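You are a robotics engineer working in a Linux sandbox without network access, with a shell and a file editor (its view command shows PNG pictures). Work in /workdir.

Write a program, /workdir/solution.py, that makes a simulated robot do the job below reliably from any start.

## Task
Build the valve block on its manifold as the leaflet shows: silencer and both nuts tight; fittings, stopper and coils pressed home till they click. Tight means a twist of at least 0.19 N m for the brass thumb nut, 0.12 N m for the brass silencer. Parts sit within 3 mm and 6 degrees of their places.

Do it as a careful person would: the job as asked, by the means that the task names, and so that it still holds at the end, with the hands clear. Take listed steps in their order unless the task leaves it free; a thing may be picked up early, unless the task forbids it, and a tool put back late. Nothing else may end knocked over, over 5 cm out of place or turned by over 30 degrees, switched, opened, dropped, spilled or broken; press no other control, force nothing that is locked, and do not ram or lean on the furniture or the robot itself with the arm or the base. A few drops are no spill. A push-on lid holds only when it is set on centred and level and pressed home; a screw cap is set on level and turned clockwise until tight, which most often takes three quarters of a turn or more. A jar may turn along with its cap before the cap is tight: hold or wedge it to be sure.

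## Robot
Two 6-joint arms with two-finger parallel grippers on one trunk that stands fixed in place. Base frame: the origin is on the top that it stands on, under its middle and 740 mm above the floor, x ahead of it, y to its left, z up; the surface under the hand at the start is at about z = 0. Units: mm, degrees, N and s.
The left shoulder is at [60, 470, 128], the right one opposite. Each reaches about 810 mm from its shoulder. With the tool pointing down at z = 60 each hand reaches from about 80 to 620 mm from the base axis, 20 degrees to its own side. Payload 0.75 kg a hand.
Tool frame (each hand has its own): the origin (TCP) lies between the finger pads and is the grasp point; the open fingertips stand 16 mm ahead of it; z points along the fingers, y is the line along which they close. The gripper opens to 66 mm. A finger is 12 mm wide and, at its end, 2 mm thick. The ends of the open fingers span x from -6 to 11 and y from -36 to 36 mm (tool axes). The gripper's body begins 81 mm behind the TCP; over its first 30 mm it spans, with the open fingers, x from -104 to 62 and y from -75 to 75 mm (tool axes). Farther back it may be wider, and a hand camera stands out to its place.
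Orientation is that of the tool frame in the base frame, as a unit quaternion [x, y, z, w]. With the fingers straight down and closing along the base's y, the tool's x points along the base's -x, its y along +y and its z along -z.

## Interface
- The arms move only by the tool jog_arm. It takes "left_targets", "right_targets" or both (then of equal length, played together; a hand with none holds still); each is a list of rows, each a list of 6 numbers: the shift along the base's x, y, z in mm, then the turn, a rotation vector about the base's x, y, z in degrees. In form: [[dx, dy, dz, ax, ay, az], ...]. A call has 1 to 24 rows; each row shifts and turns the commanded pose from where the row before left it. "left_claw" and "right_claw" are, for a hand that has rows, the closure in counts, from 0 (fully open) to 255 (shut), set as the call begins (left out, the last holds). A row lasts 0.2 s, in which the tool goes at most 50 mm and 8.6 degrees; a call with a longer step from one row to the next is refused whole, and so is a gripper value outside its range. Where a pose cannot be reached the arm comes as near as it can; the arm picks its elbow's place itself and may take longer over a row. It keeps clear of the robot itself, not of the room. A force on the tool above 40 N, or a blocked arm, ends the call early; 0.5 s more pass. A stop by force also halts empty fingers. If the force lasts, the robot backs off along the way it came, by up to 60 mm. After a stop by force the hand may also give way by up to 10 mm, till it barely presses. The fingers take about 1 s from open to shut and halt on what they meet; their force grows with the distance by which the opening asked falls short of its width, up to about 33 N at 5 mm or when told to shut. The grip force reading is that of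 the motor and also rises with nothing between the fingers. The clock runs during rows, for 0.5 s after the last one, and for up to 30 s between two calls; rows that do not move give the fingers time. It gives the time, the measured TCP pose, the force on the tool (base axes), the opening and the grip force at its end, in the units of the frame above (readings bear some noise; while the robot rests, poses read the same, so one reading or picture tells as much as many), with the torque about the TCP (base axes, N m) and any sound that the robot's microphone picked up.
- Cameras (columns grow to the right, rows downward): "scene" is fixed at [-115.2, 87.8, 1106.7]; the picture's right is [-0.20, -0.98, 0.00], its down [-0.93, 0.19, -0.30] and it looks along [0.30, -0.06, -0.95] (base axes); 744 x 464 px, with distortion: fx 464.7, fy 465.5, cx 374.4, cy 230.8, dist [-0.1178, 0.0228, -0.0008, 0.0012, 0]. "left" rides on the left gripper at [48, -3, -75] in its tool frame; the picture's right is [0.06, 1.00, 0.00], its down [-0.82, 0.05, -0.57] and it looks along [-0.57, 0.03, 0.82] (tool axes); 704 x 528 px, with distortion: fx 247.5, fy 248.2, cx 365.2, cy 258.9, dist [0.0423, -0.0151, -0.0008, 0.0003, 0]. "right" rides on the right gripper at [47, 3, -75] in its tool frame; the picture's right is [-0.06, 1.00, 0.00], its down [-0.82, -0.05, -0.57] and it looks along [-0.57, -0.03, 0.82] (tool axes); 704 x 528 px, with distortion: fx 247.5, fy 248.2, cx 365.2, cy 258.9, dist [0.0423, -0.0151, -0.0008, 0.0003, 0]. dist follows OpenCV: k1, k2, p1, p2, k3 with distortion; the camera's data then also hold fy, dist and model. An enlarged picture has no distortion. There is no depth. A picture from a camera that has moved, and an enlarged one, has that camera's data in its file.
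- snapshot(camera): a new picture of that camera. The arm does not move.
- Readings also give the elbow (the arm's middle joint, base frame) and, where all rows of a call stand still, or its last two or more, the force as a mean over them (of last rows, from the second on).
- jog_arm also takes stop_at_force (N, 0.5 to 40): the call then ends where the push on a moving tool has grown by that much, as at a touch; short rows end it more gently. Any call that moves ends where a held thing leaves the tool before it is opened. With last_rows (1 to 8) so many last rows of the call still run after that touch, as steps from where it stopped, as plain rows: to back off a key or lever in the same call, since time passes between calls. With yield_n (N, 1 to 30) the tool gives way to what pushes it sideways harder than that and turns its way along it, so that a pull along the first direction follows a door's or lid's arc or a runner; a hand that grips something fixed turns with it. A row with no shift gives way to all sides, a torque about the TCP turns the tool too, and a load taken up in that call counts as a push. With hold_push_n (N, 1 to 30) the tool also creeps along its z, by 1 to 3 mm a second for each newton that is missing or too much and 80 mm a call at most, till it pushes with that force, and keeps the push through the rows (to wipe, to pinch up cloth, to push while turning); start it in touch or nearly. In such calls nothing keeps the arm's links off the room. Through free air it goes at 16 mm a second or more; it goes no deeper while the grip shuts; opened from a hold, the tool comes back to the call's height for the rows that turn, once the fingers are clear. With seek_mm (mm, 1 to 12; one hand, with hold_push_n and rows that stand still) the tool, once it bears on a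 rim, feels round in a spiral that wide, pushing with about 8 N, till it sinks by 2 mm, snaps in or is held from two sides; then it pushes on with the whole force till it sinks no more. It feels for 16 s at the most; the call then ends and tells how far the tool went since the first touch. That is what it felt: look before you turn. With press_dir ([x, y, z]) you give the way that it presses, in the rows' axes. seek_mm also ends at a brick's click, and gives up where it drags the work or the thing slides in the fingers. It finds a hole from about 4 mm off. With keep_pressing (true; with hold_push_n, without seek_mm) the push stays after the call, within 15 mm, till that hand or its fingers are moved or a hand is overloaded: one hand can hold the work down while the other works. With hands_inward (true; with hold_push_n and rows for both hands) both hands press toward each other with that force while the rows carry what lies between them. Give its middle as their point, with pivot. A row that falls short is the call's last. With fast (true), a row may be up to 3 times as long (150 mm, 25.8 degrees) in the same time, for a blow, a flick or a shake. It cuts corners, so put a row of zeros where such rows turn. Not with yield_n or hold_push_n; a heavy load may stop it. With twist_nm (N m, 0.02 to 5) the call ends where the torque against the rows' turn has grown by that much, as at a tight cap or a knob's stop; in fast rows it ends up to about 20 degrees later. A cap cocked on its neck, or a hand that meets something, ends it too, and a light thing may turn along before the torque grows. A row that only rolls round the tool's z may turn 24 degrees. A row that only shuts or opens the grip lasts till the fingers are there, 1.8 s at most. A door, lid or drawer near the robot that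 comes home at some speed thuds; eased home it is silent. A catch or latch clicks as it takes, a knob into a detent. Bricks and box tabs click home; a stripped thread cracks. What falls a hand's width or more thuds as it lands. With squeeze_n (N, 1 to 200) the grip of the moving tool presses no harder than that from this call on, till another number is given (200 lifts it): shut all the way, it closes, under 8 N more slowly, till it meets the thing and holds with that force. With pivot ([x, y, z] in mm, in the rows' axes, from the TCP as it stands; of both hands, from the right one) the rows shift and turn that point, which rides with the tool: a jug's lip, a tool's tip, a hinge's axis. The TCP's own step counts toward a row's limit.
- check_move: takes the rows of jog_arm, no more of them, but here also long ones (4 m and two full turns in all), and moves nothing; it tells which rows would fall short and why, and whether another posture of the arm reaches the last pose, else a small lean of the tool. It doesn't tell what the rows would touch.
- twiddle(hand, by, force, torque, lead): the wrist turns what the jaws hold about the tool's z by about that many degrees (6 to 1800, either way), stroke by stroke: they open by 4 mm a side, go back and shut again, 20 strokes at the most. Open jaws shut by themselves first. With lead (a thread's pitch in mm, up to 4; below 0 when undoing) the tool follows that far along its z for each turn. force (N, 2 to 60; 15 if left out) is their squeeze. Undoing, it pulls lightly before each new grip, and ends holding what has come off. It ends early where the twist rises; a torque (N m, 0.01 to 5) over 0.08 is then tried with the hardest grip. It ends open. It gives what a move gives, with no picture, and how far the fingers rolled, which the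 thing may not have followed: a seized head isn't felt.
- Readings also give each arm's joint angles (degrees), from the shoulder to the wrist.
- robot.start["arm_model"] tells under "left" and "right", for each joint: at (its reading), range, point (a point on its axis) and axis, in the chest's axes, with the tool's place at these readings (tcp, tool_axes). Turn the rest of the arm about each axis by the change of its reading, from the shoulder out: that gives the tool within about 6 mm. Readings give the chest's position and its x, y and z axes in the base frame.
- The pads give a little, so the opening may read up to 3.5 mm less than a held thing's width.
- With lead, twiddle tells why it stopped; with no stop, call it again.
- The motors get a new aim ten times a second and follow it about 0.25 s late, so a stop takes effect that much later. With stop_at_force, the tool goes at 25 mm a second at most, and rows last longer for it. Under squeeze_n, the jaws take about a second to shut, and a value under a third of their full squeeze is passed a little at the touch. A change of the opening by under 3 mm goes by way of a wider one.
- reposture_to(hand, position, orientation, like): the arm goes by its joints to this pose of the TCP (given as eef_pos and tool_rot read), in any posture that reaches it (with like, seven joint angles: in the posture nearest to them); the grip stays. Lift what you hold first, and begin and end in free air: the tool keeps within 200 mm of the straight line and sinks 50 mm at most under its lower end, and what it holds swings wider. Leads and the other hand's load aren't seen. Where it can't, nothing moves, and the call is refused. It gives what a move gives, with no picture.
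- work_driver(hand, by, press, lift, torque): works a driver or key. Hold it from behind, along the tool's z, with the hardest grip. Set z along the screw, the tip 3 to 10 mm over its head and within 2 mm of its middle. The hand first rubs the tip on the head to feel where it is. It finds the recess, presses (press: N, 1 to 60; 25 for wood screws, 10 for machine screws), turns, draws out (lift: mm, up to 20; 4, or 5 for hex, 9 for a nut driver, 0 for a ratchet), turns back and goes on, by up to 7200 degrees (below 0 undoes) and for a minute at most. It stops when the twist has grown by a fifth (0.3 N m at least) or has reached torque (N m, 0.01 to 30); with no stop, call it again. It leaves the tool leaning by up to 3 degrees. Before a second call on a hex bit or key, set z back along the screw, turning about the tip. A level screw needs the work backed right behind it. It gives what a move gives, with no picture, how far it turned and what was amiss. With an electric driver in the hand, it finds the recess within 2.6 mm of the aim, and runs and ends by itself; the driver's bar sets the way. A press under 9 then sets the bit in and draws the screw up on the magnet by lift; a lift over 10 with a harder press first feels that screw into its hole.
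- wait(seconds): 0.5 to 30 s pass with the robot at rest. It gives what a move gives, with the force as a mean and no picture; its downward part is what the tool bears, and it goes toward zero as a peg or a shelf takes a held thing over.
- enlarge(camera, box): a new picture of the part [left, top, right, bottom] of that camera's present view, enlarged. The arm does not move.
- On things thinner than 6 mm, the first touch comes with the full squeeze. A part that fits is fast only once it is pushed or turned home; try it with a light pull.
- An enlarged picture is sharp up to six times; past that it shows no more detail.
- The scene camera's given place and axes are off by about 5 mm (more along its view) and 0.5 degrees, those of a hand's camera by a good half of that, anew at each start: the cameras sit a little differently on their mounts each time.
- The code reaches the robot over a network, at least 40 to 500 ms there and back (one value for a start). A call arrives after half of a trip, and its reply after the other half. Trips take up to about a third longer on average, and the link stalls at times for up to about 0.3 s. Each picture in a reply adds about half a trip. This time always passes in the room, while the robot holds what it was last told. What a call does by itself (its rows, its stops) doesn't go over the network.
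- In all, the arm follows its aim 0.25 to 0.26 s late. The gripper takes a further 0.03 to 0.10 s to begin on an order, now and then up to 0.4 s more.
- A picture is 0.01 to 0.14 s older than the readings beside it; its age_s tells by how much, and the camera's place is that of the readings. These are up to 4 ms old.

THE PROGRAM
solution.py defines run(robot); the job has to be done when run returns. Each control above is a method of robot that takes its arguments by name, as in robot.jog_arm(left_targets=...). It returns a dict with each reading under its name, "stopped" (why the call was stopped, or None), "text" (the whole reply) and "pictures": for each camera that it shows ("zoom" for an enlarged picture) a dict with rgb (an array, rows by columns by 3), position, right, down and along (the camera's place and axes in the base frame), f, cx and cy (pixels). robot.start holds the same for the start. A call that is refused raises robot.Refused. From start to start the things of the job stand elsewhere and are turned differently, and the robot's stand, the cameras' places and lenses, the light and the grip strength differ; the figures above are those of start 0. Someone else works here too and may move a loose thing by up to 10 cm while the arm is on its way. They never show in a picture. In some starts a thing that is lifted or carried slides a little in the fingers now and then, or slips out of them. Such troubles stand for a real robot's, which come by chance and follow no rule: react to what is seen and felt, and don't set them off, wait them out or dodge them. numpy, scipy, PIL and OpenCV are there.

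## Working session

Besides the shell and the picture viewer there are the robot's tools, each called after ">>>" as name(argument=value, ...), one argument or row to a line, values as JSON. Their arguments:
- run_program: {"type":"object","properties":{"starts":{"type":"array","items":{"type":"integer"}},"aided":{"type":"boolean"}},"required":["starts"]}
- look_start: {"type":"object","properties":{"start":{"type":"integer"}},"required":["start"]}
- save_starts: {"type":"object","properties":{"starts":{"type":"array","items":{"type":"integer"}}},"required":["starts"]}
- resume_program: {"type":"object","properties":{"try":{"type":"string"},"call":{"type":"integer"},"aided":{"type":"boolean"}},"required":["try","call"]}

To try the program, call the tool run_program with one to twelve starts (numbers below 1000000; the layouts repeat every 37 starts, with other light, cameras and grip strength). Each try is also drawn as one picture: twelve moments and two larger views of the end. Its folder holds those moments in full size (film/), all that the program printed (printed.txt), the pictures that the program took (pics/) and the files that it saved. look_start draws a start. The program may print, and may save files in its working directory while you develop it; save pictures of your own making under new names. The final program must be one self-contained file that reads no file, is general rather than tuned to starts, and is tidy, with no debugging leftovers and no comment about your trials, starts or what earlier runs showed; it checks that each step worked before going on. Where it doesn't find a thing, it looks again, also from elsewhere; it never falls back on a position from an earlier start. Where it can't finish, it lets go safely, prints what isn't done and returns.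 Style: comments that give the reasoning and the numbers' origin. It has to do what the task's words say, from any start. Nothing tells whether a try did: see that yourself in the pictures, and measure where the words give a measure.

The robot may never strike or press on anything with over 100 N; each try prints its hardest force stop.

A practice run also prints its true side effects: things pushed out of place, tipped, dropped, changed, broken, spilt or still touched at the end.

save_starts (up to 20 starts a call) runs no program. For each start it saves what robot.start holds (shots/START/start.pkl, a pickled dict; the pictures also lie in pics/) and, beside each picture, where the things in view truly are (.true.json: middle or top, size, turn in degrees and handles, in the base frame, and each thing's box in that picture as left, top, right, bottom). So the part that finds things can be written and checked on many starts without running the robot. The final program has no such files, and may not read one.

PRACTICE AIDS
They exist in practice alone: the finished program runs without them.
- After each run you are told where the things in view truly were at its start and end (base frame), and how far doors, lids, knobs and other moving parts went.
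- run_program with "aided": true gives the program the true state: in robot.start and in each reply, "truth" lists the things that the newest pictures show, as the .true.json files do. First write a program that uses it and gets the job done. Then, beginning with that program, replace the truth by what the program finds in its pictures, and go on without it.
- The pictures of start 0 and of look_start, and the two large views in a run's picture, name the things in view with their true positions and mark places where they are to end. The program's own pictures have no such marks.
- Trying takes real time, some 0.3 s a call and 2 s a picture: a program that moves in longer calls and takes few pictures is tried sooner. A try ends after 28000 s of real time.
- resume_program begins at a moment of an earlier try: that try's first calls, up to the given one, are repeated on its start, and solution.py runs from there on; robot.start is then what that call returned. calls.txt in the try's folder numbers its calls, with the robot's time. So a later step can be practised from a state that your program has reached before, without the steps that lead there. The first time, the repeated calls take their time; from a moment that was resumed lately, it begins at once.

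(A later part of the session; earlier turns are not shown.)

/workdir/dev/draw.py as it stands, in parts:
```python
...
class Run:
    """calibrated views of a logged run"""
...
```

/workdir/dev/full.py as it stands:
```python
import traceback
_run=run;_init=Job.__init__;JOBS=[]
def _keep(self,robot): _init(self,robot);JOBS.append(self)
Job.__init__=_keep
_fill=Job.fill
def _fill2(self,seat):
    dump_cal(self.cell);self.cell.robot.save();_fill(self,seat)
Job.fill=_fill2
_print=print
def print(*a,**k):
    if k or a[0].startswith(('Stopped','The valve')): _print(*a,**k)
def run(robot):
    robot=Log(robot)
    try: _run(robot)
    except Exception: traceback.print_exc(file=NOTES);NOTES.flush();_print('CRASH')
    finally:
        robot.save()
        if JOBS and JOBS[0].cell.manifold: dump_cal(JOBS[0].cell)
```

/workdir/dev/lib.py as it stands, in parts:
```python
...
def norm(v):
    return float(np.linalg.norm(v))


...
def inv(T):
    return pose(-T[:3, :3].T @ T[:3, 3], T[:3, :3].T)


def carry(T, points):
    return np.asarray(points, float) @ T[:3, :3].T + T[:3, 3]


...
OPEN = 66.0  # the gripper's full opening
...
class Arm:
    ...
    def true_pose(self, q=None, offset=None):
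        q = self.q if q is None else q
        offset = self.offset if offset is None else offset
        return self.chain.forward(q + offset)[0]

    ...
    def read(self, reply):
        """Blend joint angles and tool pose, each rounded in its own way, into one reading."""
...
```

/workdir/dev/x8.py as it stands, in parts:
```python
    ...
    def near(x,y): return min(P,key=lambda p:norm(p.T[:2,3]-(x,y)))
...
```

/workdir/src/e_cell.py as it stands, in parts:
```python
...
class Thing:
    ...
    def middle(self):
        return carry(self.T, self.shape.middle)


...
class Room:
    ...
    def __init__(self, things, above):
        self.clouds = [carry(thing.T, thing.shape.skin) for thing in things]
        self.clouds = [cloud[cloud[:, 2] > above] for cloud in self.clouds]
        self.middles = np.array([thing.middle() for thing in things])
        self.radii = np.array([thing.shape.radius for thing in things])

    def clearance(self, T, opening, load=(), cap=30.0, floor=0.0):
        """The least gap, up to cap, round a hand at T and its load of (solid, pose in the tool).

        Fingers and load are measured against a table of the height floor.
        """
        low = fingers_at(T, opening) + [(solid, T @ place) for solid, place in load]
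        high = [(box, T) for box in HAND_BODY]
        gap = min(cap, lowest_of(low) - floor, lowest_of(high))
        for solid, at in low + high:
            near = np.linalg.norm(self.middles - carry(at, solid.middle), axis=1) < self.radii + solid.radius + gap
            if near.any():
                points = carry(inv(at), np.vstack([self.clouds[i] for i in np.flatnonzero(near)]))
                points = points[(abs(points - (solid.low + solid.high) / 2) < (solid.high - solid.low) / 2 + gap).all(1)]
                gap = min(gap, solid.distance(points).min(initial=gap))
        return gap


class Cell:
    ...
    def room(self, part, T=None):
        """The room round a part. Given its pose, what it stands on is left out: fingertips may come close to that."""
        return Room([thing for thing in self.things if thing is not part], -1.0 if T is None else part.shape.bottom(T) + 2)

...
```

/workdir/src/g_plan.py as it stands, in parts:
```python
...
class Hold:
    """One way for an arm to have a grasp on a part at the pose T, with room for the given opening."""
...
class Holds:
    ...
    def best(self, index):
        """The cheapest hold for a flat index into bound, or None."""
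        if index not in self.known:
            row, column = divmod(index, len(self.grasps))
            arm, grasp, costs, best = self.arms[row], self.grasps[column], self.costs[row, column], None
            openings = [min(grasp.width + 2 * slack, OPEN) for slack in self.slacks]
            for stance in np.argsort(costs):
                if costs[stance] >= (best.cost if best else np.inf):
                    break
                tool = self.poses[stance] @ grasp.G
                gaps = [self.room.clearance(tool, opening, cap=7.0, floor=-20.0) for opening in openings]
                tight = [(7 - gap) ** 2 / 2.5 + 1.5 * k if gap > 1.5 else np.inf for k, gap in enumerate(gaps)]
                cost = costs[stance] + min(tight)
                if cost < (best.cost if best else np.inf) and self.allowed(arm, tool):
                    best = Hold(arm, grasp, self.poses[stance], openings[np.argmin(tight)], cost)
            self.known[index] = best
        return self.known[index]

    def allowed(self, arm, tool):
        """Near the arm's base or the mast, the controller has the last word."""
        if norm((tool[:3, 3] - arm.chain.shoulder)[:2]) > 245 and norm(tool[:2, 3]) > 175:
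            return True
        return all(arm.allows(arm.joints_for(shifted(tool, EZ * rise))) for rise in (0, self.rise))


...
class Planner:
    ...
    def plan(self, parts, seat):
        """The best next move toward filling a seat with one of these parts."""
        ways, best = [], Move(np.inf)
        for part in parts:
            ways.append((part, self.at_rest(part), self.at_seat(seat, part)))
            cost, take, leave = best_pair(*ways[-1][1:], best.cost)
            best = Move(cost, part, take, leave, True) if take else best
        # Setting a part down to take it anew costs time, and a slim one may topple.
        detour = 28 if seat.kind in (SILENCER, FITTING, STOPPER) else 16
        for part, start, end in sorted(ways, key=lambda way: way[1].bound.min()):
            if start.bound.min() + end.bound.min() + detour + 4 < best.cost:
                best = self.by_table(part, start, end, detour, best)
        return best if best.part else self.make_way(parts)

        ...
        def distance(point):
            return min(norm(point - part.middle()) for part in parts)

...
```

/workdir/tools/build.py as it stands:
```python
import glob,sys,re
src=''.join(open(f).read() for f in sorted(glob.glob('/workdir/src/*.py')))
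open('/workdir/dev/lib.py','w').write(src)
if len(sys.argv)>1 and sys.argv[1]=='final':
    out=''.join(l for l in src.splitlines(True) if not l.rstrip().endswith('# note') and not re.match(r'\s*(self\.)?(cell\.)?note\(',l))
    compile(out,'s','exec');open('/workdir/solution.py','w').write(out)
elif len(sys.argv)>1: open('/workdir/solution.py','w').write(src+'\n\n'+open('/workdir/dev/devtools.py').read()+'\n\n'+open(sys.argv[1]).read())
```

```bash
cd /workdir; python3 - <<'E'
p='/workdir/src/g_plan.py';s=open(p).read()
s=s.replace('''            openings = [min(grasp.width + 2 * slack, OPEN) for slack in self.slacks]
''','')
s=s.replace('''                gaps = [self.room.clearance(tool, opening, cap=7.0, floor=-20.0) for opening in openings]
                tight = [(7 - gap) ** 2 / 2.5 + 1.5 * k if gap > 1.5 else np.inf for k, gap in enumerate(gaps)]
                cost = costs[stance] + min(tight)
                if cost < (best.cost if best else np.inf) and self.allowed(arm, tool):
                    best = Hold(arm, grasp, self.poses[stance], openings[np.argmin(tight)], cost)
            self.known[index] = best
        return self.known[index]
''','''                tight, opening = self.tightness(tool, grasp.width)
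                if costs[stance] + tight < (best.cost if best else np.inf) and self.allowed(arm, tool):
                    best = Hold(arm, grasp, self.poses[stance], opening, costs[stance] + tight)
            self.known[index], self.bound[row, column] = best, best.cost if best else np.inf
        return self.known[index]

    def tightness(self, tool, width):
        """The cost of a lack of room, and the opening that makes the best of it."""
        best = (np.inf, None)
        for k, slack in enumerate(self.slacks):
            opening = min(width + 2 * slack, OPEN)
            gap = self.room.clearance(tool, opening, cap=7.0, floor=-20.0)
            if gap > 1.5:
                best = min(best, ((7 - gap) ** 2 / 2.5 + 1.5 * k, opening))
            if not -5 < gap < 5.1:  # a smaller opening cannot do better
                break
        return best
''')
open(p,'w').write(s)
p='/workdir/src/e_cell.py';s=open(p).read()
s=s.replace('''        self.middles = np.array([thing.middle() for thing in things])
        self.radii = np.array([thing.shape.radius for thing in things])
''','''        self.clouds = [cloud for cloud in self.clouds if len(cloud)]
        self.low, self.high = (np.array([end(cloud, 0) for cloud in self.clouds]) for end in (np.min, np.max))
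''')
s=s.replace('''            near = np.linalg.norm(self.middles - carry(at, solid.middle), axis=1) < self.radii + solid.radius + gap
            if near.any():
                points = carry(inv(at), np.vstack([self.clouds[i] for i in np.flatnonzero(near)]))
                points = points[(abs(points - (solid.low + solid.high) / 2) < (solid.high - solid.low) / 2 + gap).all(1)]
                gap = min(gap, solid.distance(points).min(initial=gap))
''','''            corners = carry(at, solid.corners)
            low, high = corners.min(0) - max(gap, 0), corners.max(0) + max(gap, 0)
            for k in np.flatnonzero(((self.high > low) & (self.low < high)).all(1)):
                points = self.clouds[k]
                for axis in (2, 1, 0):
                    points = points[(points[:, axis] > low[axis]) & (points[:, axis] < high[axis])]
                gap = solid.distance(carry(inv(at), points)).min(initial=gap)
''')
open(p,'w').write(s)
E
python3 tools/build.py; cd dev; python3 plans.py 016_start31,016_start18,016_start5,016_start7,016_start9,016_start3 2>&1 | grep " cpu [0-9]* sil" | cut -c1-400
```

```text
016_start31 [ 267. -120.] cpu 5 sil:r0(4)L56 fit:r0(1) fit:r0(1) fit:r55(60)[350,-90,t0]r0(1) sto:r0(6) sea:r10(14) sea:r0(3) sea:l0(24)[350,0,t0]r0(3) sea:r0W(17) blu:l0W(7) gre:r0(3) yel:l0(22)[170,60,t0]r0(2) bla:l0(25)[170,60,t0]r0W(5) str:l5(20) lef:r0(1)L328 rig:r0(1)R328 coi:r0(3) coi:r0(2) coi:r0(3)
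016_start18 [314.  30.] cpu 2 sil:r50(86)L52 fit:l5(8) fit:r0(2) fit:r0(2) sto:r0(7) sea:l10(13) sea:l0(3) sea:l0(3) sea:l0W(18) blu:l0W(5) gre:l0(3) yel:l0(3) bla:l0W(7) str:r0(10) lef:l0(2)L328 rig:r0(1)R328 coi:l10(12) coi:r10(17) coi:r0(3)
016_start5 [ 366. -117.] cpu 5 sil:r0(4)L52 fit:r0(1) fit:r0(1) fit:r0(1) sto:r0(5) sea:r5(14) sea:l0(22)[230,-30,t0]r0(2) sea:l0(22)[230,-30,t0]r0(2) sea:r20(29) blu:l15W(20) gre:l25(32)[230,-90,t0]r0(2) yel:r0(2) bla:l0(24)[230,-30,t0]r0W(5) str:l0(24)[230,-30,t0]r0(4) lef:r0(2)R328 rig:r0(2)R328 coi:r0(4) coi:r0(2) coi:r0(2)
016_start7 [273. -22.] cpu 3 sil:r0(6)L52 fit:r0(2) fit:r0(1) fit:r0(3) sto:l5(13) sea:l5(14) sea:l0(3) sea:l0(4) sea:r0(35)[140,-120,t0]r5(13) blu:l0W(5) gre:l0(3) yel:l0(4) bla:l10W(15) str:l0(5) lef:l0(2)L328 rig:r0(4)R328 coi:r0(5) coi:r0(7) coi:r15(23)
016_start9 [ 363. -124.] cpu 4 sil:r0(6)L56 fit:r0(1) fit:r0(2) fit:r30(45) sto:r0(5) sea:r5(14) sea:r0(4) sea:l0(21)[230,-30,t0]r0(2) sea:l0(33)[230,-30,t0]r5(13) blu:r0W(9) gre:r15W(20) yel:r10(13) bla:l0(25)[230,-30,t0]r0W(5) str:l0(23)[230,-30,t0]r0(4) lef:r0(2)R328 rig:r0(2)R328 coi:r0(4) coi:r0(2) coi:r10(16)
016_start3 [309. -69.] cpu 4 sil:r0(5)L52 fit:r0(1) fit:r0(1) fit:r0(2) sto:r55(63)[410,-90,t0]r0(5) sea:r10(14) sea:l0(6) sea:l10W(32)[170,-60,t0]r0(3) sea:r20(35) blu:l0W(6) gre:l0(7) yel:l15W(20) bla:r5W(12) str:l0(10) lef:r0(3)L328 rig:r0(1)R328 coi:r0(4) coi:r0(2) coi:r0(2)
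```

```bash
cd /workdir; sed -i 's/detour = 28 if/detour = 22 if/' src/g_plan.py; python3 tools/build.py dev/full.py; cp -r src bak/src_017
```

```text
(no output)
```

>>> run_program(
  starts=[0,18,31,5],
)

```text
start 0: the program ran to its end; ended at 1204 s after 823 calls; force stops 0; side effects: none; picture: runs/017_start0/film.png
truly, at the start (base frame, mm): orange seal plate middle [342.0, 321.0, 4.0], turned -27.0 degrees; orange seal plate middle [527.0, 399.0, 4.0], turned -33.0 degrees; orange seal plate middle [172.0, 171.0, 4.0], turned 77.0 degrees; orange seal plate middle [246.0, 300.0, 4.0], turned -36.0 degrees; blue valve middle [124.0, 231.0, 23.0], turned 111.0 degrees; green valve middle [265.0, 405.0, 23.0], turned -155.0 degrees; yellow valve middle [424.0, 358.0, 23.0], turned 132.0 degrees; white blanking block middle [329.0, 397.0, 14.0], turned -141.0 degrees; clamping strap middle [466.0, 98.0, 5.0], turned 66.0 degrees; black coil middle [190.0, -341.0, 13.0], turned 45.0 degrees; black coil middle [477.0, -221.0, 13.0], turned -146.0 degrees; black coil middle [369.0, -125.0, 13.0], turned -56.0 degrees; brass thumb nut middle [386.0, -319.0, 9.0], turned -30.0 degrees; brass thumb nut middle [236.0, 92.0, 9.0], turned -50.0 degrees; blue air fitting middle [363.0, -221.0, 16.0], turned -173.0 degrees; blue air fitting middle [452.0, -160.0, 16.0], turned -175.0 degrees
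truly, at the end (base frame, mm): orange seal plate middle [361.0, 59.0, 30.0], turned -90.0 degrees; orange seal plate middle [361.0, 101.0, 30.0], turned -90.0 degrees; orange seal plate middle [361.0, 143.0, 30.0], turned 90.0 degrees; orange seal plate middle [361.0, 17.0, 30.0], turned -90.0 degrees; blue valve middle [361.0, 143.0, 57.0], turned -90.0 degrees; green valve middle [361.0, 101.0, 57.0], turned -90.0 degrees; yellow valve middle [361.0, 59.0, 57.0], turned -90.0 degrees; white blanking block middle [361.0, 17.0, 48.0], turned 90.0 degrees; clamping strap middle [349.0, 81.0, 67.0], turned 90.0 degrees; black coil middle [190.0, -341.0, 13.0], turned 45.0 degrees; black coil middle [477.0, -221.0, 13.0], turned -146.0 degrees; black coil middle [228.0, -1.0, 13.0], turned 34.0 degrees; brass thumb nut middle [386.0, -319.0, 9.0], turned -30.0 degrees; brass thumb nut middle [349.0, 180.0, 81.0], turned -82.0 degrees; blue air fitting middle [313.0, 143.0, 32.0], turned -158.0 degrees; blue air fitting middle [313.0, 101.0, 32.0], turned -159.0 degrees
Stopped: the left nut could not be fitted.

start 18: the program ran to its end; ended at 1816 s after 1208 calls; force stops 0; side effects: none; picture: runs/017_start18/film.png
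truly, at the start (base frame, mm): orange seal plate middle [155.0, -43.0, 4.0], turned 179.0 degrees; orange seal plate middle [177.0, 375.0, 4.0], turned -40.0 degrees; orange seal plate middle [363.0, 205.0, 4.0], turned -60.0 degrees; orange seal plate middle [291.0, 422.0, 4.0], turned -5.0 degrees; blue valve middle [453.0, 269.0, 23.0], turned -64.0 degrees; green valve middle [357.0, 518.0, 23.0], turned 9.0 degrees; yellow valve middle [281.0, 336.0, 23.0], turned 63.0 degrees; white blanking block middle [129.0, 138.0, 14.0], turned 41.0 degrees; clamping strap middle [416.0, -8.0, 5.0], turned -120.0 degrees; black coil middle [390.0, -202.0, 13.0], turned 9.0 degrees; black coil middle [347.0, -203.0, 13.0], turned 63.0 degrees; black coil middle [104.0, -132.0, 13.0], turned -114.0 degrees; brass thumb nut middle [379.0, 127.0, 9.0], turned 64.0 degrees; brass thumb nut middle [355.0, -352.0, 9.0], turned 27.0 degrees; blue air fitting middle [459.0, -239.0, 16.0], turned 158.0 degrees; blue air fitting middle [189.0, -111.0, 16.0], turned -46.0 degrees
truly, at the end (base frame, mm): orange seal plate middle [311.0, 51.0, 30.0], turned -90.0 degrees; orange seal plate middle [312.0, -33.0, 30.0], turned 91.0 degrees; orange seal plate middle [311.0, 93.0, 30.0], turned -90.0 degrees; orange seal plate middle [311.0, 9.0, 30.0], turned 90.0 degrees; blue valve middle [311.0, 93.0, 57.0], turned -89.0 degrees; green valve middle [311.0, 51.0, 57.0], turned -90.0 degrees; yellow valve middle [311.0, 9.0, 57.0], turned -90.0 degrees; white blanking block middle [308.0, -35.0, 53.0], turned 82.0 degrees; clamping strap middle [298.0, 29.0, 70.0], turned -90.0 degrees; black coil middle [390.0, -202.0, 13.0], turned 9.0 degrees; black coil middle [347.0, -203.0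, 13.0], turned 63.0 degrees; black coil middle [104.0, -132.0, 13.0], turned -114.0 degrees; brass thumb nut middle [379.0, 127.0, 9.0], turned 64.0 degrees; brass thumb nut middle [355.0, -352.0, 9.0], turned 27.0 degrees; blue air fitting middle [263.0, 9.0, 32.0], turned 156.0 degrees; blue air fitting middle [263.0, 93.0, 32.0], turned -50.0 degrees
Stopped: the strap could not be fitted.

start 31: the program ran to its end; ended at 967 s after 633 calls; force stops 0; side effects: valve seal1 is still touched; picture: runs/017_start31/film.png
truly, at the start (base frame, mm): orange seal plate middle [170.0, -284.0, 4.0], turned 5.0 degrees; orange seal plate middle [85.0, 97.0, 4.0], turned -165.0 degrees; orange seal plate middle [373.0, -8.0, 4.0], turned -154.0 degrees; orange seal plate middle [235.0, 269.0, 4.0], turned -90.0 degrees; blue valve middle [140.0, 277.0, 23.0], turned -168.0 degrees; green valve middle [138.0, 10.0, 23.0], turned 106.0 degrees; yellow valve middle [23.0, 242.0, 23.0], turned 11.0 degrees; white blanking block middle [254.0, 146.0, 14.0], turned -124.0 degrees; clamping strap middle [422.0, 240.0, 5.0], turned -154.0 degrees; black coil middle [385.0, -230.0, 13.0], turned -77.0 degrees; black coil middle [401.0, -171.0, 13.0], turned 147.0 degrees; black coil middle [298.0, -581.0, 13.0], turned -21.0 degrees; brass thumb nut middle [122.0, -163.0, 9.0], turned -122.0 degrees; brass thumb nut middle [22.0, -263.0, 9.0], turned 65.0 degrees; blue air fitting middle [359.0, -149.0, 16.0], turned 160.0 degrees; blue air fitting middle [298.0, -387.0, 8.0], turned 93.0 degrees
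truly, at the end (base frame, mm): orange seal plate middle [261.0, -57.0, 30.0], turned 90.0 degrees; orange seal plate middle [317.0, -471.0, 217.0], turned -180.0 degrees; orange seal plate middle [261.0, -99.0, 30.0], turned 90.0 degrees; orange seal plate middle [261.0, -141.0, 30.0], turned 89.0 degrees; blue valve middle [140.0, 277.0, 23.0], turned -168.0 degrees; green valve middle [138.0, 10.0, 23.0], turned 106.0 degrees; yellow valve middle [23.0, 242.0, 23.0], turned 11.0 degrees; white blanking block middle [254.0, 146.0, 14.0], turned -124.0 degrees; clamping strap middle [422.0, 240.0, 5.0], turned -154.0 degrees; black coil middle [385.0, -230.0, 13.0], turned -77.0 degrees; black coil middle [401.0, -171.0, 13.0], turned 147.0 degrees; black coil middle [298.0, -581.0, 13.0], turned -21.0 degrees; brass thumb nut middle [122.0, -163.0, 9.0], turned -122.0 degrees; brass thumb nut middle [22.0, -263.0, 9.0], turned 65.0 degrees; blue air fitting middle [213.0, -57.0, 32.0], turned -172.0 degrees; blue air fitting middle [213.0, -141.0, 32.0], turned 141.0 degrees
Stopped: there is no place to set down the seal.

start 5: the program ran to its end; ended at 2797 s after 1559 calls; force stops 0; side effects: none; picture: runs/017_start5/film.png
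truly, at the start (base frame, mm): orange seal plate middle [371.0, 115.0, 4.0], turned 173.0 degrees; orange seal plate middle [218.0, -30.0, 4.0], turned -178.0 degrees; orange seal plate middle [368.0, 327.0, 4.0], turned 91.0 degrees; blue valve middle [291.0, 197.0, 23.0], turned 68.0 degrees; green valve middle [638.0, 156.0, 23.0], turned 55.0 degrees; yellow valve middle [175.0, 57.0, 23.0], turned -5.0 degrees; white blanking block middle [259.0, 279.0, 14.0], turned -144.0 degrees; clamping strap middle [490.0, 157.0, 5.0], turned 91.0 degrees; black coil middle [242.0, -226.0, 13.0], turned -50.0 degrees; black coil middle [396.0, -302.0, 13.0], turned -118.0 degrees; black coil middle [121.0, -246.0, 13.0], turned 16.0 degrees; brass thumb nut middle [477.0, -181.0, 9.0], turned 73.0 degrees; brass thumb nut middle [495.0, -284.0, 9.0], turned -118.0 degrees; blue air fitting middle [219.0, -160.0, 16.0], turned -129.0 degrees; blue air fitting middle [362.0, -406.0, 16.0], turned 61.0 degrees; blue air fitting middle [260.0, -152.0, 16.0], turned 1.0 degrees
truly, at the end (base frame, mm): orange seal plate middle [361.0, -182.0, 30.0], turned -90.0 degrees; orange seal plate middle [361.0, -57.0, 30.0], turned 90.0 degrees; orange seal plate middle [361.0, -141.0, 30.0], turned 90.0 degrees; orange seal plate middle [361.0, -99.0, 30.0], turned -90.0 degrees; blue valve middle [361.0, -57.0, 57.0], turned -90.0 degrees; green valve middle [361.0, -99.0, 57.0], turned -90.0 degrees; yellow valve middle [361.0, -141.0, 57.0], turned -90.0 degrees; white blanking block middle [360.0, -202.0, 47.0], turned 86.0 degrees; clamping strap middle [349.0, -121.0, 67.0], turned 90.0 degrees; black coil middle [242.0, -226.0, 13.0], turned -50.0 degrees; black coil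 middle [396.0, -302.0, 13.0], turned -118.0 degrees; black coil middle [121.0, -246.0, 13.0], turned 16.0 degrees; brass thumb nut middle [349.0, -220.0, 81.0], turned -177.0 degrees; blue air fitting middle [313.0, -141.0, 32.0], turned -144.0 degrees; blue air fitting middle [313.0, -99.0, 32.0], turned 106.0 degrees; blue air fitting middle [313.0, -57.0, 32.0], turned 15.0 degrees
Stopped: the right nut could not be fitted.
```

```bash
cd /workdir; cat > dev/sum.sh <<'E'
#!/bin/bash
# sum.sh run: the moves and troubles
grep -h " == \|TROUBLE\|Traceback\|Error" /workdir/runs/$1/notes.txt | sed 's/ cpu[0-9]*//; s/\.00//g' | cut -c1-${2:-150}
E
chmod +x dev/sum.sh; for s in 0 31; do echo "--- $s"; dev/sum.sh 017_start$s; done; grep -h twists runs/017_start0/notes.txt | head -3 | cut -c1-700
```

```text
--- 0
c72 t96 == silencer silencer @(407.0 -266.7 -0.0 h-0 t0) right lean 0 w 23.60 cost 28.75 @(230.0 0.0 0.0 h75 t0)
c90 t128 == silencer silencer @(230.2 -2.5 0.0 h75 t0) left lean 0 w 23.60 cost 3.88 home
c204 t272 == fitting 1 fitting @(362.0 -221.5 -0.8 h0 t0) right lean 0 w 15 cost 26.40 @(230.0 30.0 0.0 h75 t0)
c223 t299 == fitting 1 fitting @(231.1 29.1 0.0 h75 t0) left lean 0 w 15 cost 1.49 home
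c247 t335 == fitting 2 fitting @(453.6 -159.8 -1.4 h-0 t0) right lean 15 w 15 cost 16.91 home
c269 t369 == fitting 3 fitting @(431.1 -206.9 -0.8 h-0 t0) right lean 5 w 15 cost 6.65 home
c290 t398 == stopper coil @(370.1 -124.1 -1.5 h0 t0) right lean 0 w 22 cost 2.22 @(230.0 0.0 0.0 h75 t0)
c308 t428 == stopper stopper @(342.9 -128.3 6.3 h73 t89) right lean 90 w 15 cost 96.41 @(343.0 -137.9 7.4 h-60 t90)
c326 t456 == stopper stopper @(343.0 -137.7 7.4 h-60 t90) right lean 55 w 15 cost 59.20 @(230.0 -60.0 0.0 h15 t0)
c344 t484 == stopper stopper @(231.0 -61.8 0.0 h15 t0) right lean 0 w 15 cost 5.45 home
c366 t515 == seal 1 seal @(172.1 174.0 -0.9 h167 t0) left lean 5 w 22 cost 13.45 home
c387 t546 == seal 2 seal @(529.1 398.1 -1.2 h57 t0) left lean 0 w 22 cost 2.50 home
c405 t572 == seal 3 seal @(342.7 319.5 -0.5 h63 t0) left lean 0 w 22 cost 2.99 home
c427 t604 == seal 4 seal @(247.1 306.1 -2.5 h53 t1) left lean 5 w 22 cost 14.93 home
c449 t636 == blue valve blue valve @(123.3 226.2 -3.5 h-159 t1) left lean 0 w 56 cost 6.10 home
c470 t666 == green valve green valve @(265.7 404.0 -2.3 h-65 t1) left lean 0 w 22 cost 2.60 home
c492 t700 == yellow valve yellow valve @(427.9 355.8 -4.1 h-137 t1) left lean 0 w 22 cost 3.52 home
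c514 t736 == blanking block blanking block @(330.3 398.4 -1.0 h130 t0) left lean 0 w 56 cost 5.70 home
c536 t769 == strap strap @(466.4 98.0 0.4 h156 t0) left lean 0 w 18 cost 5.05 home
c600 t852 == left nut thumb nut @(235.6 93.4 0.4 h-0 t0) left lean 0 w 26 cost 1.12 home
c697 t998 TROUBLE the left wrist was stopped: stopped in row 4 (left hand): the held thing left the tool; the commanded pose is now the measured one
c708 t1016 TROUBLE the left wrist was stopped: stopped in row 4 (left hand): the held thing left the tool; the commanded pose is now the measured one
c719 t1033 TROUBLE the left wrist was stopped: stopped in row 4 (left hand): the held thing left the tool; the commanded pose is now the measured one
c730 t1051 TROUBLE the left wrist was stopped: stopped in row 4 (left hand): the held thing left the tool; the commanded pose is now the measured one
c741 t1069 TROUBLE the left wrist was stopped: stopped in row 4 (left hand): the held thing left the tool; the commanded pose is now the measured one
c752 t1087 TROUBLE the left wrist was stopped: stopped in row 4 (left hand): the held thing left the tool; the commanded pose is now the measured one
c763 t1106 TROUBLE the left wrist was stopped: stopped in row 4 (left hand): the held thing left the tool; the commanded pose is now the measured one
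c774 t1124 TROUBLE the left wrist was stopped: stopped in row 4 (left hand): the held thing left the tool; the commanded pose is now the measured one
c785 t1141 TROUBLE the left wrist was stopped: stopped in row 4 (left hand): the held thing left the tool; the commanded pose is now the measured one
c796 t1159 TROUBLE the left wrist was stopped: stopped in row 4 (left hand): the held thing left the tool; the commanded pose is now the measured one
c807 t1177 TROUBLE the left wrist was stopped: stopped in row 4 (left hand): the held thing left the tool; the commanded pose is now the measured one
c818 t1194 TROUBLE the left wrist was stopped: stopped in row 4 (left hand): the held thing left the tool; the commanded pose is now the measured one
--- 31
c96 t161 == silencer silencer @(113.6 -244.0 -1.5 h0 t0) right lean 0 w 23.60 cost 4.32 home
c210 t343 == fitting 1 fitting @(366.5 -148.7 -1.1 h-0 t0) right lean 0 w 15 cost 1.19 home
c237 t392 == fitting 2 fitting @(361.2 -326.7 -1.3 h0 t0) right lean 0 w 15 cost 1.26 home
c265 t437 == fitting 3 fitting @(287.5 -385.8 7.1 h-5 t92) right lean 55 w 15 cost 54 @(350.0 -90.0 0.0 h105 t0)
c284 t474 == fitting 3 fitting @(349.0 -90.4 0.0 h105 t0) right lean 0 w 15 cost 1.37 home
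c321 t515 == stopper stopper @(77.9 -127.4 -2.1 h-0 t0) right lean 0 w 15 cost 5.67 home
c356 t554 == seal 1 seal @(175.0 -283.4 -1.6 h95 t0) right lean 10 w 22 cost 14.18 home
c385 t606 == seal 2 seal @(381.2 -5.8 -1.6 h115 t0) right lean 0 w 22 cost 3.19 home
c428 t642 == seal 3 seal @(240.4 267.8 -0.0 h-0 t0) left lean 0 w 22 cost 24.01 @(380.0 0.0 0.0 h-90 t0)
c447 t685 == seal 3 seal @(377.7 -0.4 0.0 h-90 t0) right lean 0 w 22 cost 2.97 home
c481 t727 == seal 4 seal @(88.4 95.2 -0.5 h105 t0) right lean 0 w 56 cost 16.99 home
c628 t952 TROUBLE the seal did not go in
c629 t954 TROUBLE again there is no place to set down the seal
c630 t957 TROUBLE again there is no place to set down the seal
c631 t959 TROUBLE again there is no place to set down the seal
c201 t269 cpu28 twists left 52 0.11 [ 0.79 -0.43  0.1 ] [ 0.    0.01  0.04 -0.06 -0.1  -0.06 -0.05 -0.02 -0.02 -0.04 -0.04  0.07 -0.02 -0.03 -0.04 -0.04 -0.03 -0.03 -0.06 -0.05  0.02  0.27  0.31]
```

```bash
cd /workdir; cat > dev/calls.py <<'E'
# calls.py run a b: pose, twist and stops of calls
from draw import *
import sys
R=Run(sys.argv[1])
for i in range(int(sys.argv[2]),int(sys.argv[3])+1):
    n,k,r=R.log[i]
    if 'left_opening' not in r: print(i,n);continue
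    h='left' if any(x.startswith('left') for x in k) else 'right' if any(x.startswith('right') for x in k) else h
    a=R.A[h];a.read(r);T=a.true_pose();rows=np.array(k.get(h+'_targets',[[0]*6]))
    print(i,n[:4],h[0],len(rows),rows.sum(0).round(1),'claw',k.get(h+'_claw'),'o',a.opening,carry(inv(R.M),T[:3,3]).round(1),'q5 %.0f'%a.q[5],'F',a.force,'tw %.2f'%-(a.torque@T[:3,2]),r.get('heard',''),(r['stopped'] or '')[:60])
E
cd dev; python3 calls.py 017_start0 684 708 | cut -c1-220; cd ..; awk '/== seal 4/{f=1} f' runs/017_start31/notes.txt | grep -v "  try\|blob" | cut -c1-260 | head -30
```

```text
684 jog_ l 16 [  0.    0.    0.   -6.7   4.2 327.9] claw 124 o 34.3 [-12.2  99.8  71.3] q5 -163 F [ 0.9 -1.4  0.6] tw -0.13  
685 jog_ l 1 [0. 0. 0. 0. 0. 0.] claw 255 o 24.3 [-12.   99.8  71.3] q5 -163 F [ 1.2 -1.6  0.1] tw -0.12  
686 jog_ l 4 [  0.    0.    0.    1.1  -0.7 -54.7] claw 255 o 24.3 [-12.7  99.7  71.2] q5 -109 F [-3.2  2.6 -1. ] tw 0.14  
687 jog_ l 4 [  0.    0.    0.    1.1  -0.7 -54.7] claw 255 o 24.3 [-13.1 100.3  71.3] q5 -55 F [-3.9  2.4 -0.7] tw 0.16  
688 jog_ l 4 [  0.    0.    0.    1.1  -0.7 -54.7] claw 255 o 24.3 [-13.  100.9  71.1] q5 -0 F [0.2 1.  0.1] tw 0.15  
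689 jog_ l 4 [  0.    0.    0.    1.1  -0.7 -54.7] claw 255 o 24.3 [-12.4 101.1  70.8] q5 54 F [ 2.1 -2.4  2.1] tw 0.28  
690 jog_ l 4 [  0.    0.    0.    1.1  -0.7 -54.7] claw 255 o 21.9 [ -5.3 104.6  71.2] q5 109 F [ 5.7 -3.6  0.6] tw 0.33  
691 jog_ l 4 [  0.    0.    0.    1.1  -0.7 -54.7] claw 255 o 4.8 [ 2.  93.7 72.8] q5 164 F [ 16.  -12.5  -5.2] tw 0.19  
692 jog_ l 1 [0. 0. 0. 0. 0. 0.] claw 124 o 33.7 [  7.  106.   73.2] q5 164 F [14.8 -5.5 -3.5] tw 0.14  
693 jog_ l 16 [  0.    0.    0.   -6.7   4.2 327.9] claw 124 o 34.0 [-11.4 100.1  70.5] q5 -163 F [ 3.7 -2.9  0.3] tw -0.05  
694 jog_ l 1 [0. 0. 0. 0. 0. 0.] claw 255 o 24.3 [-12.   99.8  70.3] q5 -163 F [ 2.2 -1.5  0. ] tw -0.09  
695 jog_ l 4 [  0.    0.    0.    1.1  -0.7 -54.7] claw 255 o 19.4 [-16.8  90.5  70.8] q5 -109 F [ 2.1 -7.6  0.7] tw 0.17  
696 jog_ l 4 [  0.    0.    0.    1.1  -0.7 -54.7] claw 255 o 0.0 [-29.8  95.3  71.8] q5 -56 F [-2.7  2.4 -1.9] tw -0.07  stopped in row 4 (left hand): the held thing left the tool; 
697 wait l 1 [0 0 0 0 0 0] claw None o 0.0 [-30.   94.9  71.8] q5 -56 F [ 0.2 -0.1 -0.5] tw -0.08  
698 jog_ l 1 [0. 0. 0. 0. 0. 0.] claw 224 o 8.0 [-30.2  95.4  71.8] q5 -57 F [-2.8  2.7 -1.2] tw -0.09  
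699 jog_ l 6 [-0.7  1.8 44.5  0.4  0.   0.2] claw 224 o 8.0 [-31.1  96.4 114. ] q5 -57 F [-0.8  1.  -2.3] tw 0.05  
700 jog_ l 1 [0. 0. 0. 0. 0. 0.] claw 0 o 65.8 [-30.   96.4 113.8] q5 -57 F [ 1.2 -3.2  0.1] tw 0.04  
701 jog_ l 22 [ 18.9   3.9 -26.9  -0.2  -3.9 108.3] claw 0 o 65.8 [-10.6 101.4  88.8] q5 -164 F [ 1.9 -1.1 -0.1] tw -0.12  
702 enlarge
703 jog_ l 3 [-0.8 -1.  -7.8 -0.1 -0.1 -0. ] claw 124 o 33.7 [-11.1 100.8  81.3] q5 -164 F [1.9 0.  0. ] tw -0.03  
704 jog_ l 5 [  0.1  -0.1 -10.    0.    0.   -0. ] claw 124 o 33.7 [-11.7 100.   70.2] q5 -164 F [ 2.1 -1.9 -0.5] tw 0.04  
705 jog_ l 1 [0. 0. 0. 0. 0. 0.] claw 255 o 24.5 [-12.1  99.7  70.3] q5 -164 F [ 0.7 -2.2 -0.9] tw 0.08  
706 jog_ l 4 [  0.    0.    0.    1.3  -0.9 -54.6] claw 255 o 19.8 [-16.4  90.5  70.8] q5 -110 F [-0.1 -6.1  0.2] tw 0.33  
707 jog_ l 4 [  0.    0.    0.    1.3  -0.9 -54.6] claw 255 o 0.1 [-29.8  96.3  71.9] q5 -56 F [-2.7  2.3 -0.6] tw -0.06  stopped in row 4 (left hand): the held thing left the tool; 
708 wait l 1 [0 0 0 0 0 0] claw None o 0.1 [-29.8  96.3  72. ] q5 -56 F [-2.   2.8 -0.5] tw -0.06  
c481 t727 cpu44 == seal 4 seal @(88.4 95.2 -0.5 h105 t0) right lean 0.00 w 56 cost 16.99 home
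c484 t736 cpu45 pinpoint seal 1.00 0.95 @(93.1 97.3 -1.9 h105 t1) [ 0.76 -5.06 -1.34 -0.12  0.02 -0.6 ]
c487 t743 cpu45 gripped seal [-0.07  0.81  2.42] 55.40 29.00
c490 t749 cpu45 in hand seal 0.92 0.92 [-0.34 -0.97 -0.06 -0.01  0.57 -0.01] 55.40
c490 t749 cpu45 sight 0.78 218 [ 0.34  0.02  0.49 -0.07 -0.05 -0.13]
c491 t752 cpu45 centred [ 0.14  0.53 18.45  0.03  0.01  0.33]
c513 t783 cpu45 felt False [  0.24   2.64  14.33 -12.39 -11.08   4.  ] tool [-2.57 -0.46 -0.48] 20 [ 0.3  0.1 16.4] [-0.  -1.3 -0.1  1.1 12.8] [-0.1 -1.4 -0.4  1.  12.7] [ 0.6 -1.3 -0.2  1.1 12.5] [ 0.3 -1.4 -0.3  1.  12.6] [ 0.2 -1.4 -0.4  1.  12.5] [ 0.6 -1.
c517 t788 cpu46 in hand seal 0.92 0.92 [-0.01 -0.01 -0.05 -0.01 -0.19  0.1 ] 55.40
c517 t788 cpu46 sight 0.82 220 [ 0.03  0.07  0.34 -0.09 -0.07 -0.12]
c519 t793 cpu46 centred [ 0.63  0.34 18.62  0.06  0.06 -0.16]
c541 t824 cpu46 felt False [-0.75 -0.9  19.81 -8.73 -8.07  0.11] tool [0.9  0.75 0.02] 20 [ 1.3  0.5 15.9] [-0.9 -0.6 -0.1  1.1 14.9] [-0.1 -1.4 -0.1  1.  14.9] [-0.1 -1.5 -0.   1.1 14.9] [-0.  -1.4  0.   1.  14.9] [ 0.  -1.5 -0.   0.9 15.1] [-0.  -1.6 -0.   0
c545 t829 cpu46 in hand seal 0.91 0.91 [-0.12  0.   -0.    0.01 -0.22  0.24] 55.40
c545 t829 cpu46 sight 0.84 218 [ 0.08 -0.09  0.5  -0.06 -0.09 -0.13]
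c547 t834 cpu46 centred [ 0.44  0.64 18.9   0.3  -0.15 -0.02]
c569 t865 cpu47 felt False [  0.14   0.76  13.27 -10.6   -4.08   0.12] tool [-0.75 -0.15 -0.13] 20 [ 0.3  0.3 16.2] [-0.3 -1.2 -0.   1.2 12.5] [-0.  -1.3 -0.1  1.3 12.5] [-0.1 -1.2 -0.1  1.2 12.4] [-0.1 -1.3 -0.1  1.2 12.6] [-0.1 -1.3 -0.   1.1 12.8] [-0.  -1.
c573 t870 cpu47 in hand seal 0.92 0.92 [-0.   -0.02 -0.01 -0.04 -0.21  0.01] 55.40
c573 t870 cpu47 sight 0.80 210 [ 0.18 -0.14  0.42 -0.11 -0.06 -0.13]
c577 t879 cpu47 centred [ 0.83  0.32 19.74  0.35  0.26 -0.07]
c599 t911 cpu47 felt False [-0.1  -0.26 15.62 -7.34  3.75  3.79] tool [0.25 0.12 0.04] 20 [ 0.8 -0.3 16.9] [-0.7  0.1  0.8 -0.3 17. ] [-0.6  0.3  0.6 -0.2 17.1] [-0.9  0.1 -0.2 -0.1 17.3] [ 0.3  1.2  0.5  2.1 14.9] [-1.4 -0.8 -0.2  1.2 13.9] [-1.1 -1.1 -0.2  1
c603 t916 cpu47 in hand seal 0.92 0.92 [-0.05  0.03 -0.01  0.09 -0.23  0.  ] 55.40
c603 t916 cpu47 sight 0.80 210 [ 0.05  0.    0.38 -0.09 -0.05 -0.12]
c604 t918 cpu47 centred [ 0.46  0.08 18.64  0.09 -0.07 -0.2 ]
c626 t950 cpu48 felt False [-0.14 -0.2  15.81 -3.44  3.76  3.11] tool [0.19 0.16 0.02] 20 [ 0.8 -0.2 16.8] [-0.6  0.1  0.3 -0.5 17. ] [-0.5  0.8  0.1 -0.2 16.8] [-0.5  1.1 -0.1  2.  15.3] [-0.8 -1.4 -0.1  1.  14.8] [-1.1 -1.3 -0.1  1.  14.7] [-1.1 -1.4 -0.1  1
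c628 t952 cpu48 TROUBLE the seal did not go in
c629 t954 cpu48 TROUBLE again there is no place to set down the seal
c630 t957 cpu49 TROUBLE again there is no place to set down the seal
c631 t959 cpu50 TROUBLE again there is no place to set down the seal
```

```bash
cd /workdir; wc -l src/*; ls; ls dev tools
```

```text
   117 src/a_geometry.py
   245 src/b_arm.py
   217 src/c_shapes.py
   246 src/d_vision.py
   272 src/e_cell.py
   374 src/f_find.py
   222 src/g_plan.py
   112 src/h_feel.py
   383 src/i_job.py
  2188 total
bak
dev
pics
runs
shots
solution.py
src
start0
tools
dev:
__pycache__
base0.py
calls.py
devtools.py
draw.py
e1.py
e10.py
e11.py
e12.py
e13.py
e14.py
e15.py
e16.py
e17.py
e18.py
e19.py
e2.py
e20.py
e21.py
e22.py
e23.py
e24.py
e25.py
e26.py
e27.py
e28.py
e3.py
e4.py
e5.py
e6.py
e7.py
e8.py
e9.py
full.py
geo0.py
lib.py
pic.py
plans.py
replay.py
sum.sh
v0.py
x1.py
x2.py
x3.py
x4.py
x5.py
x6.py
x7.py
x8.py
x9.py

tools:
build.py
mont.py
topview.py
```

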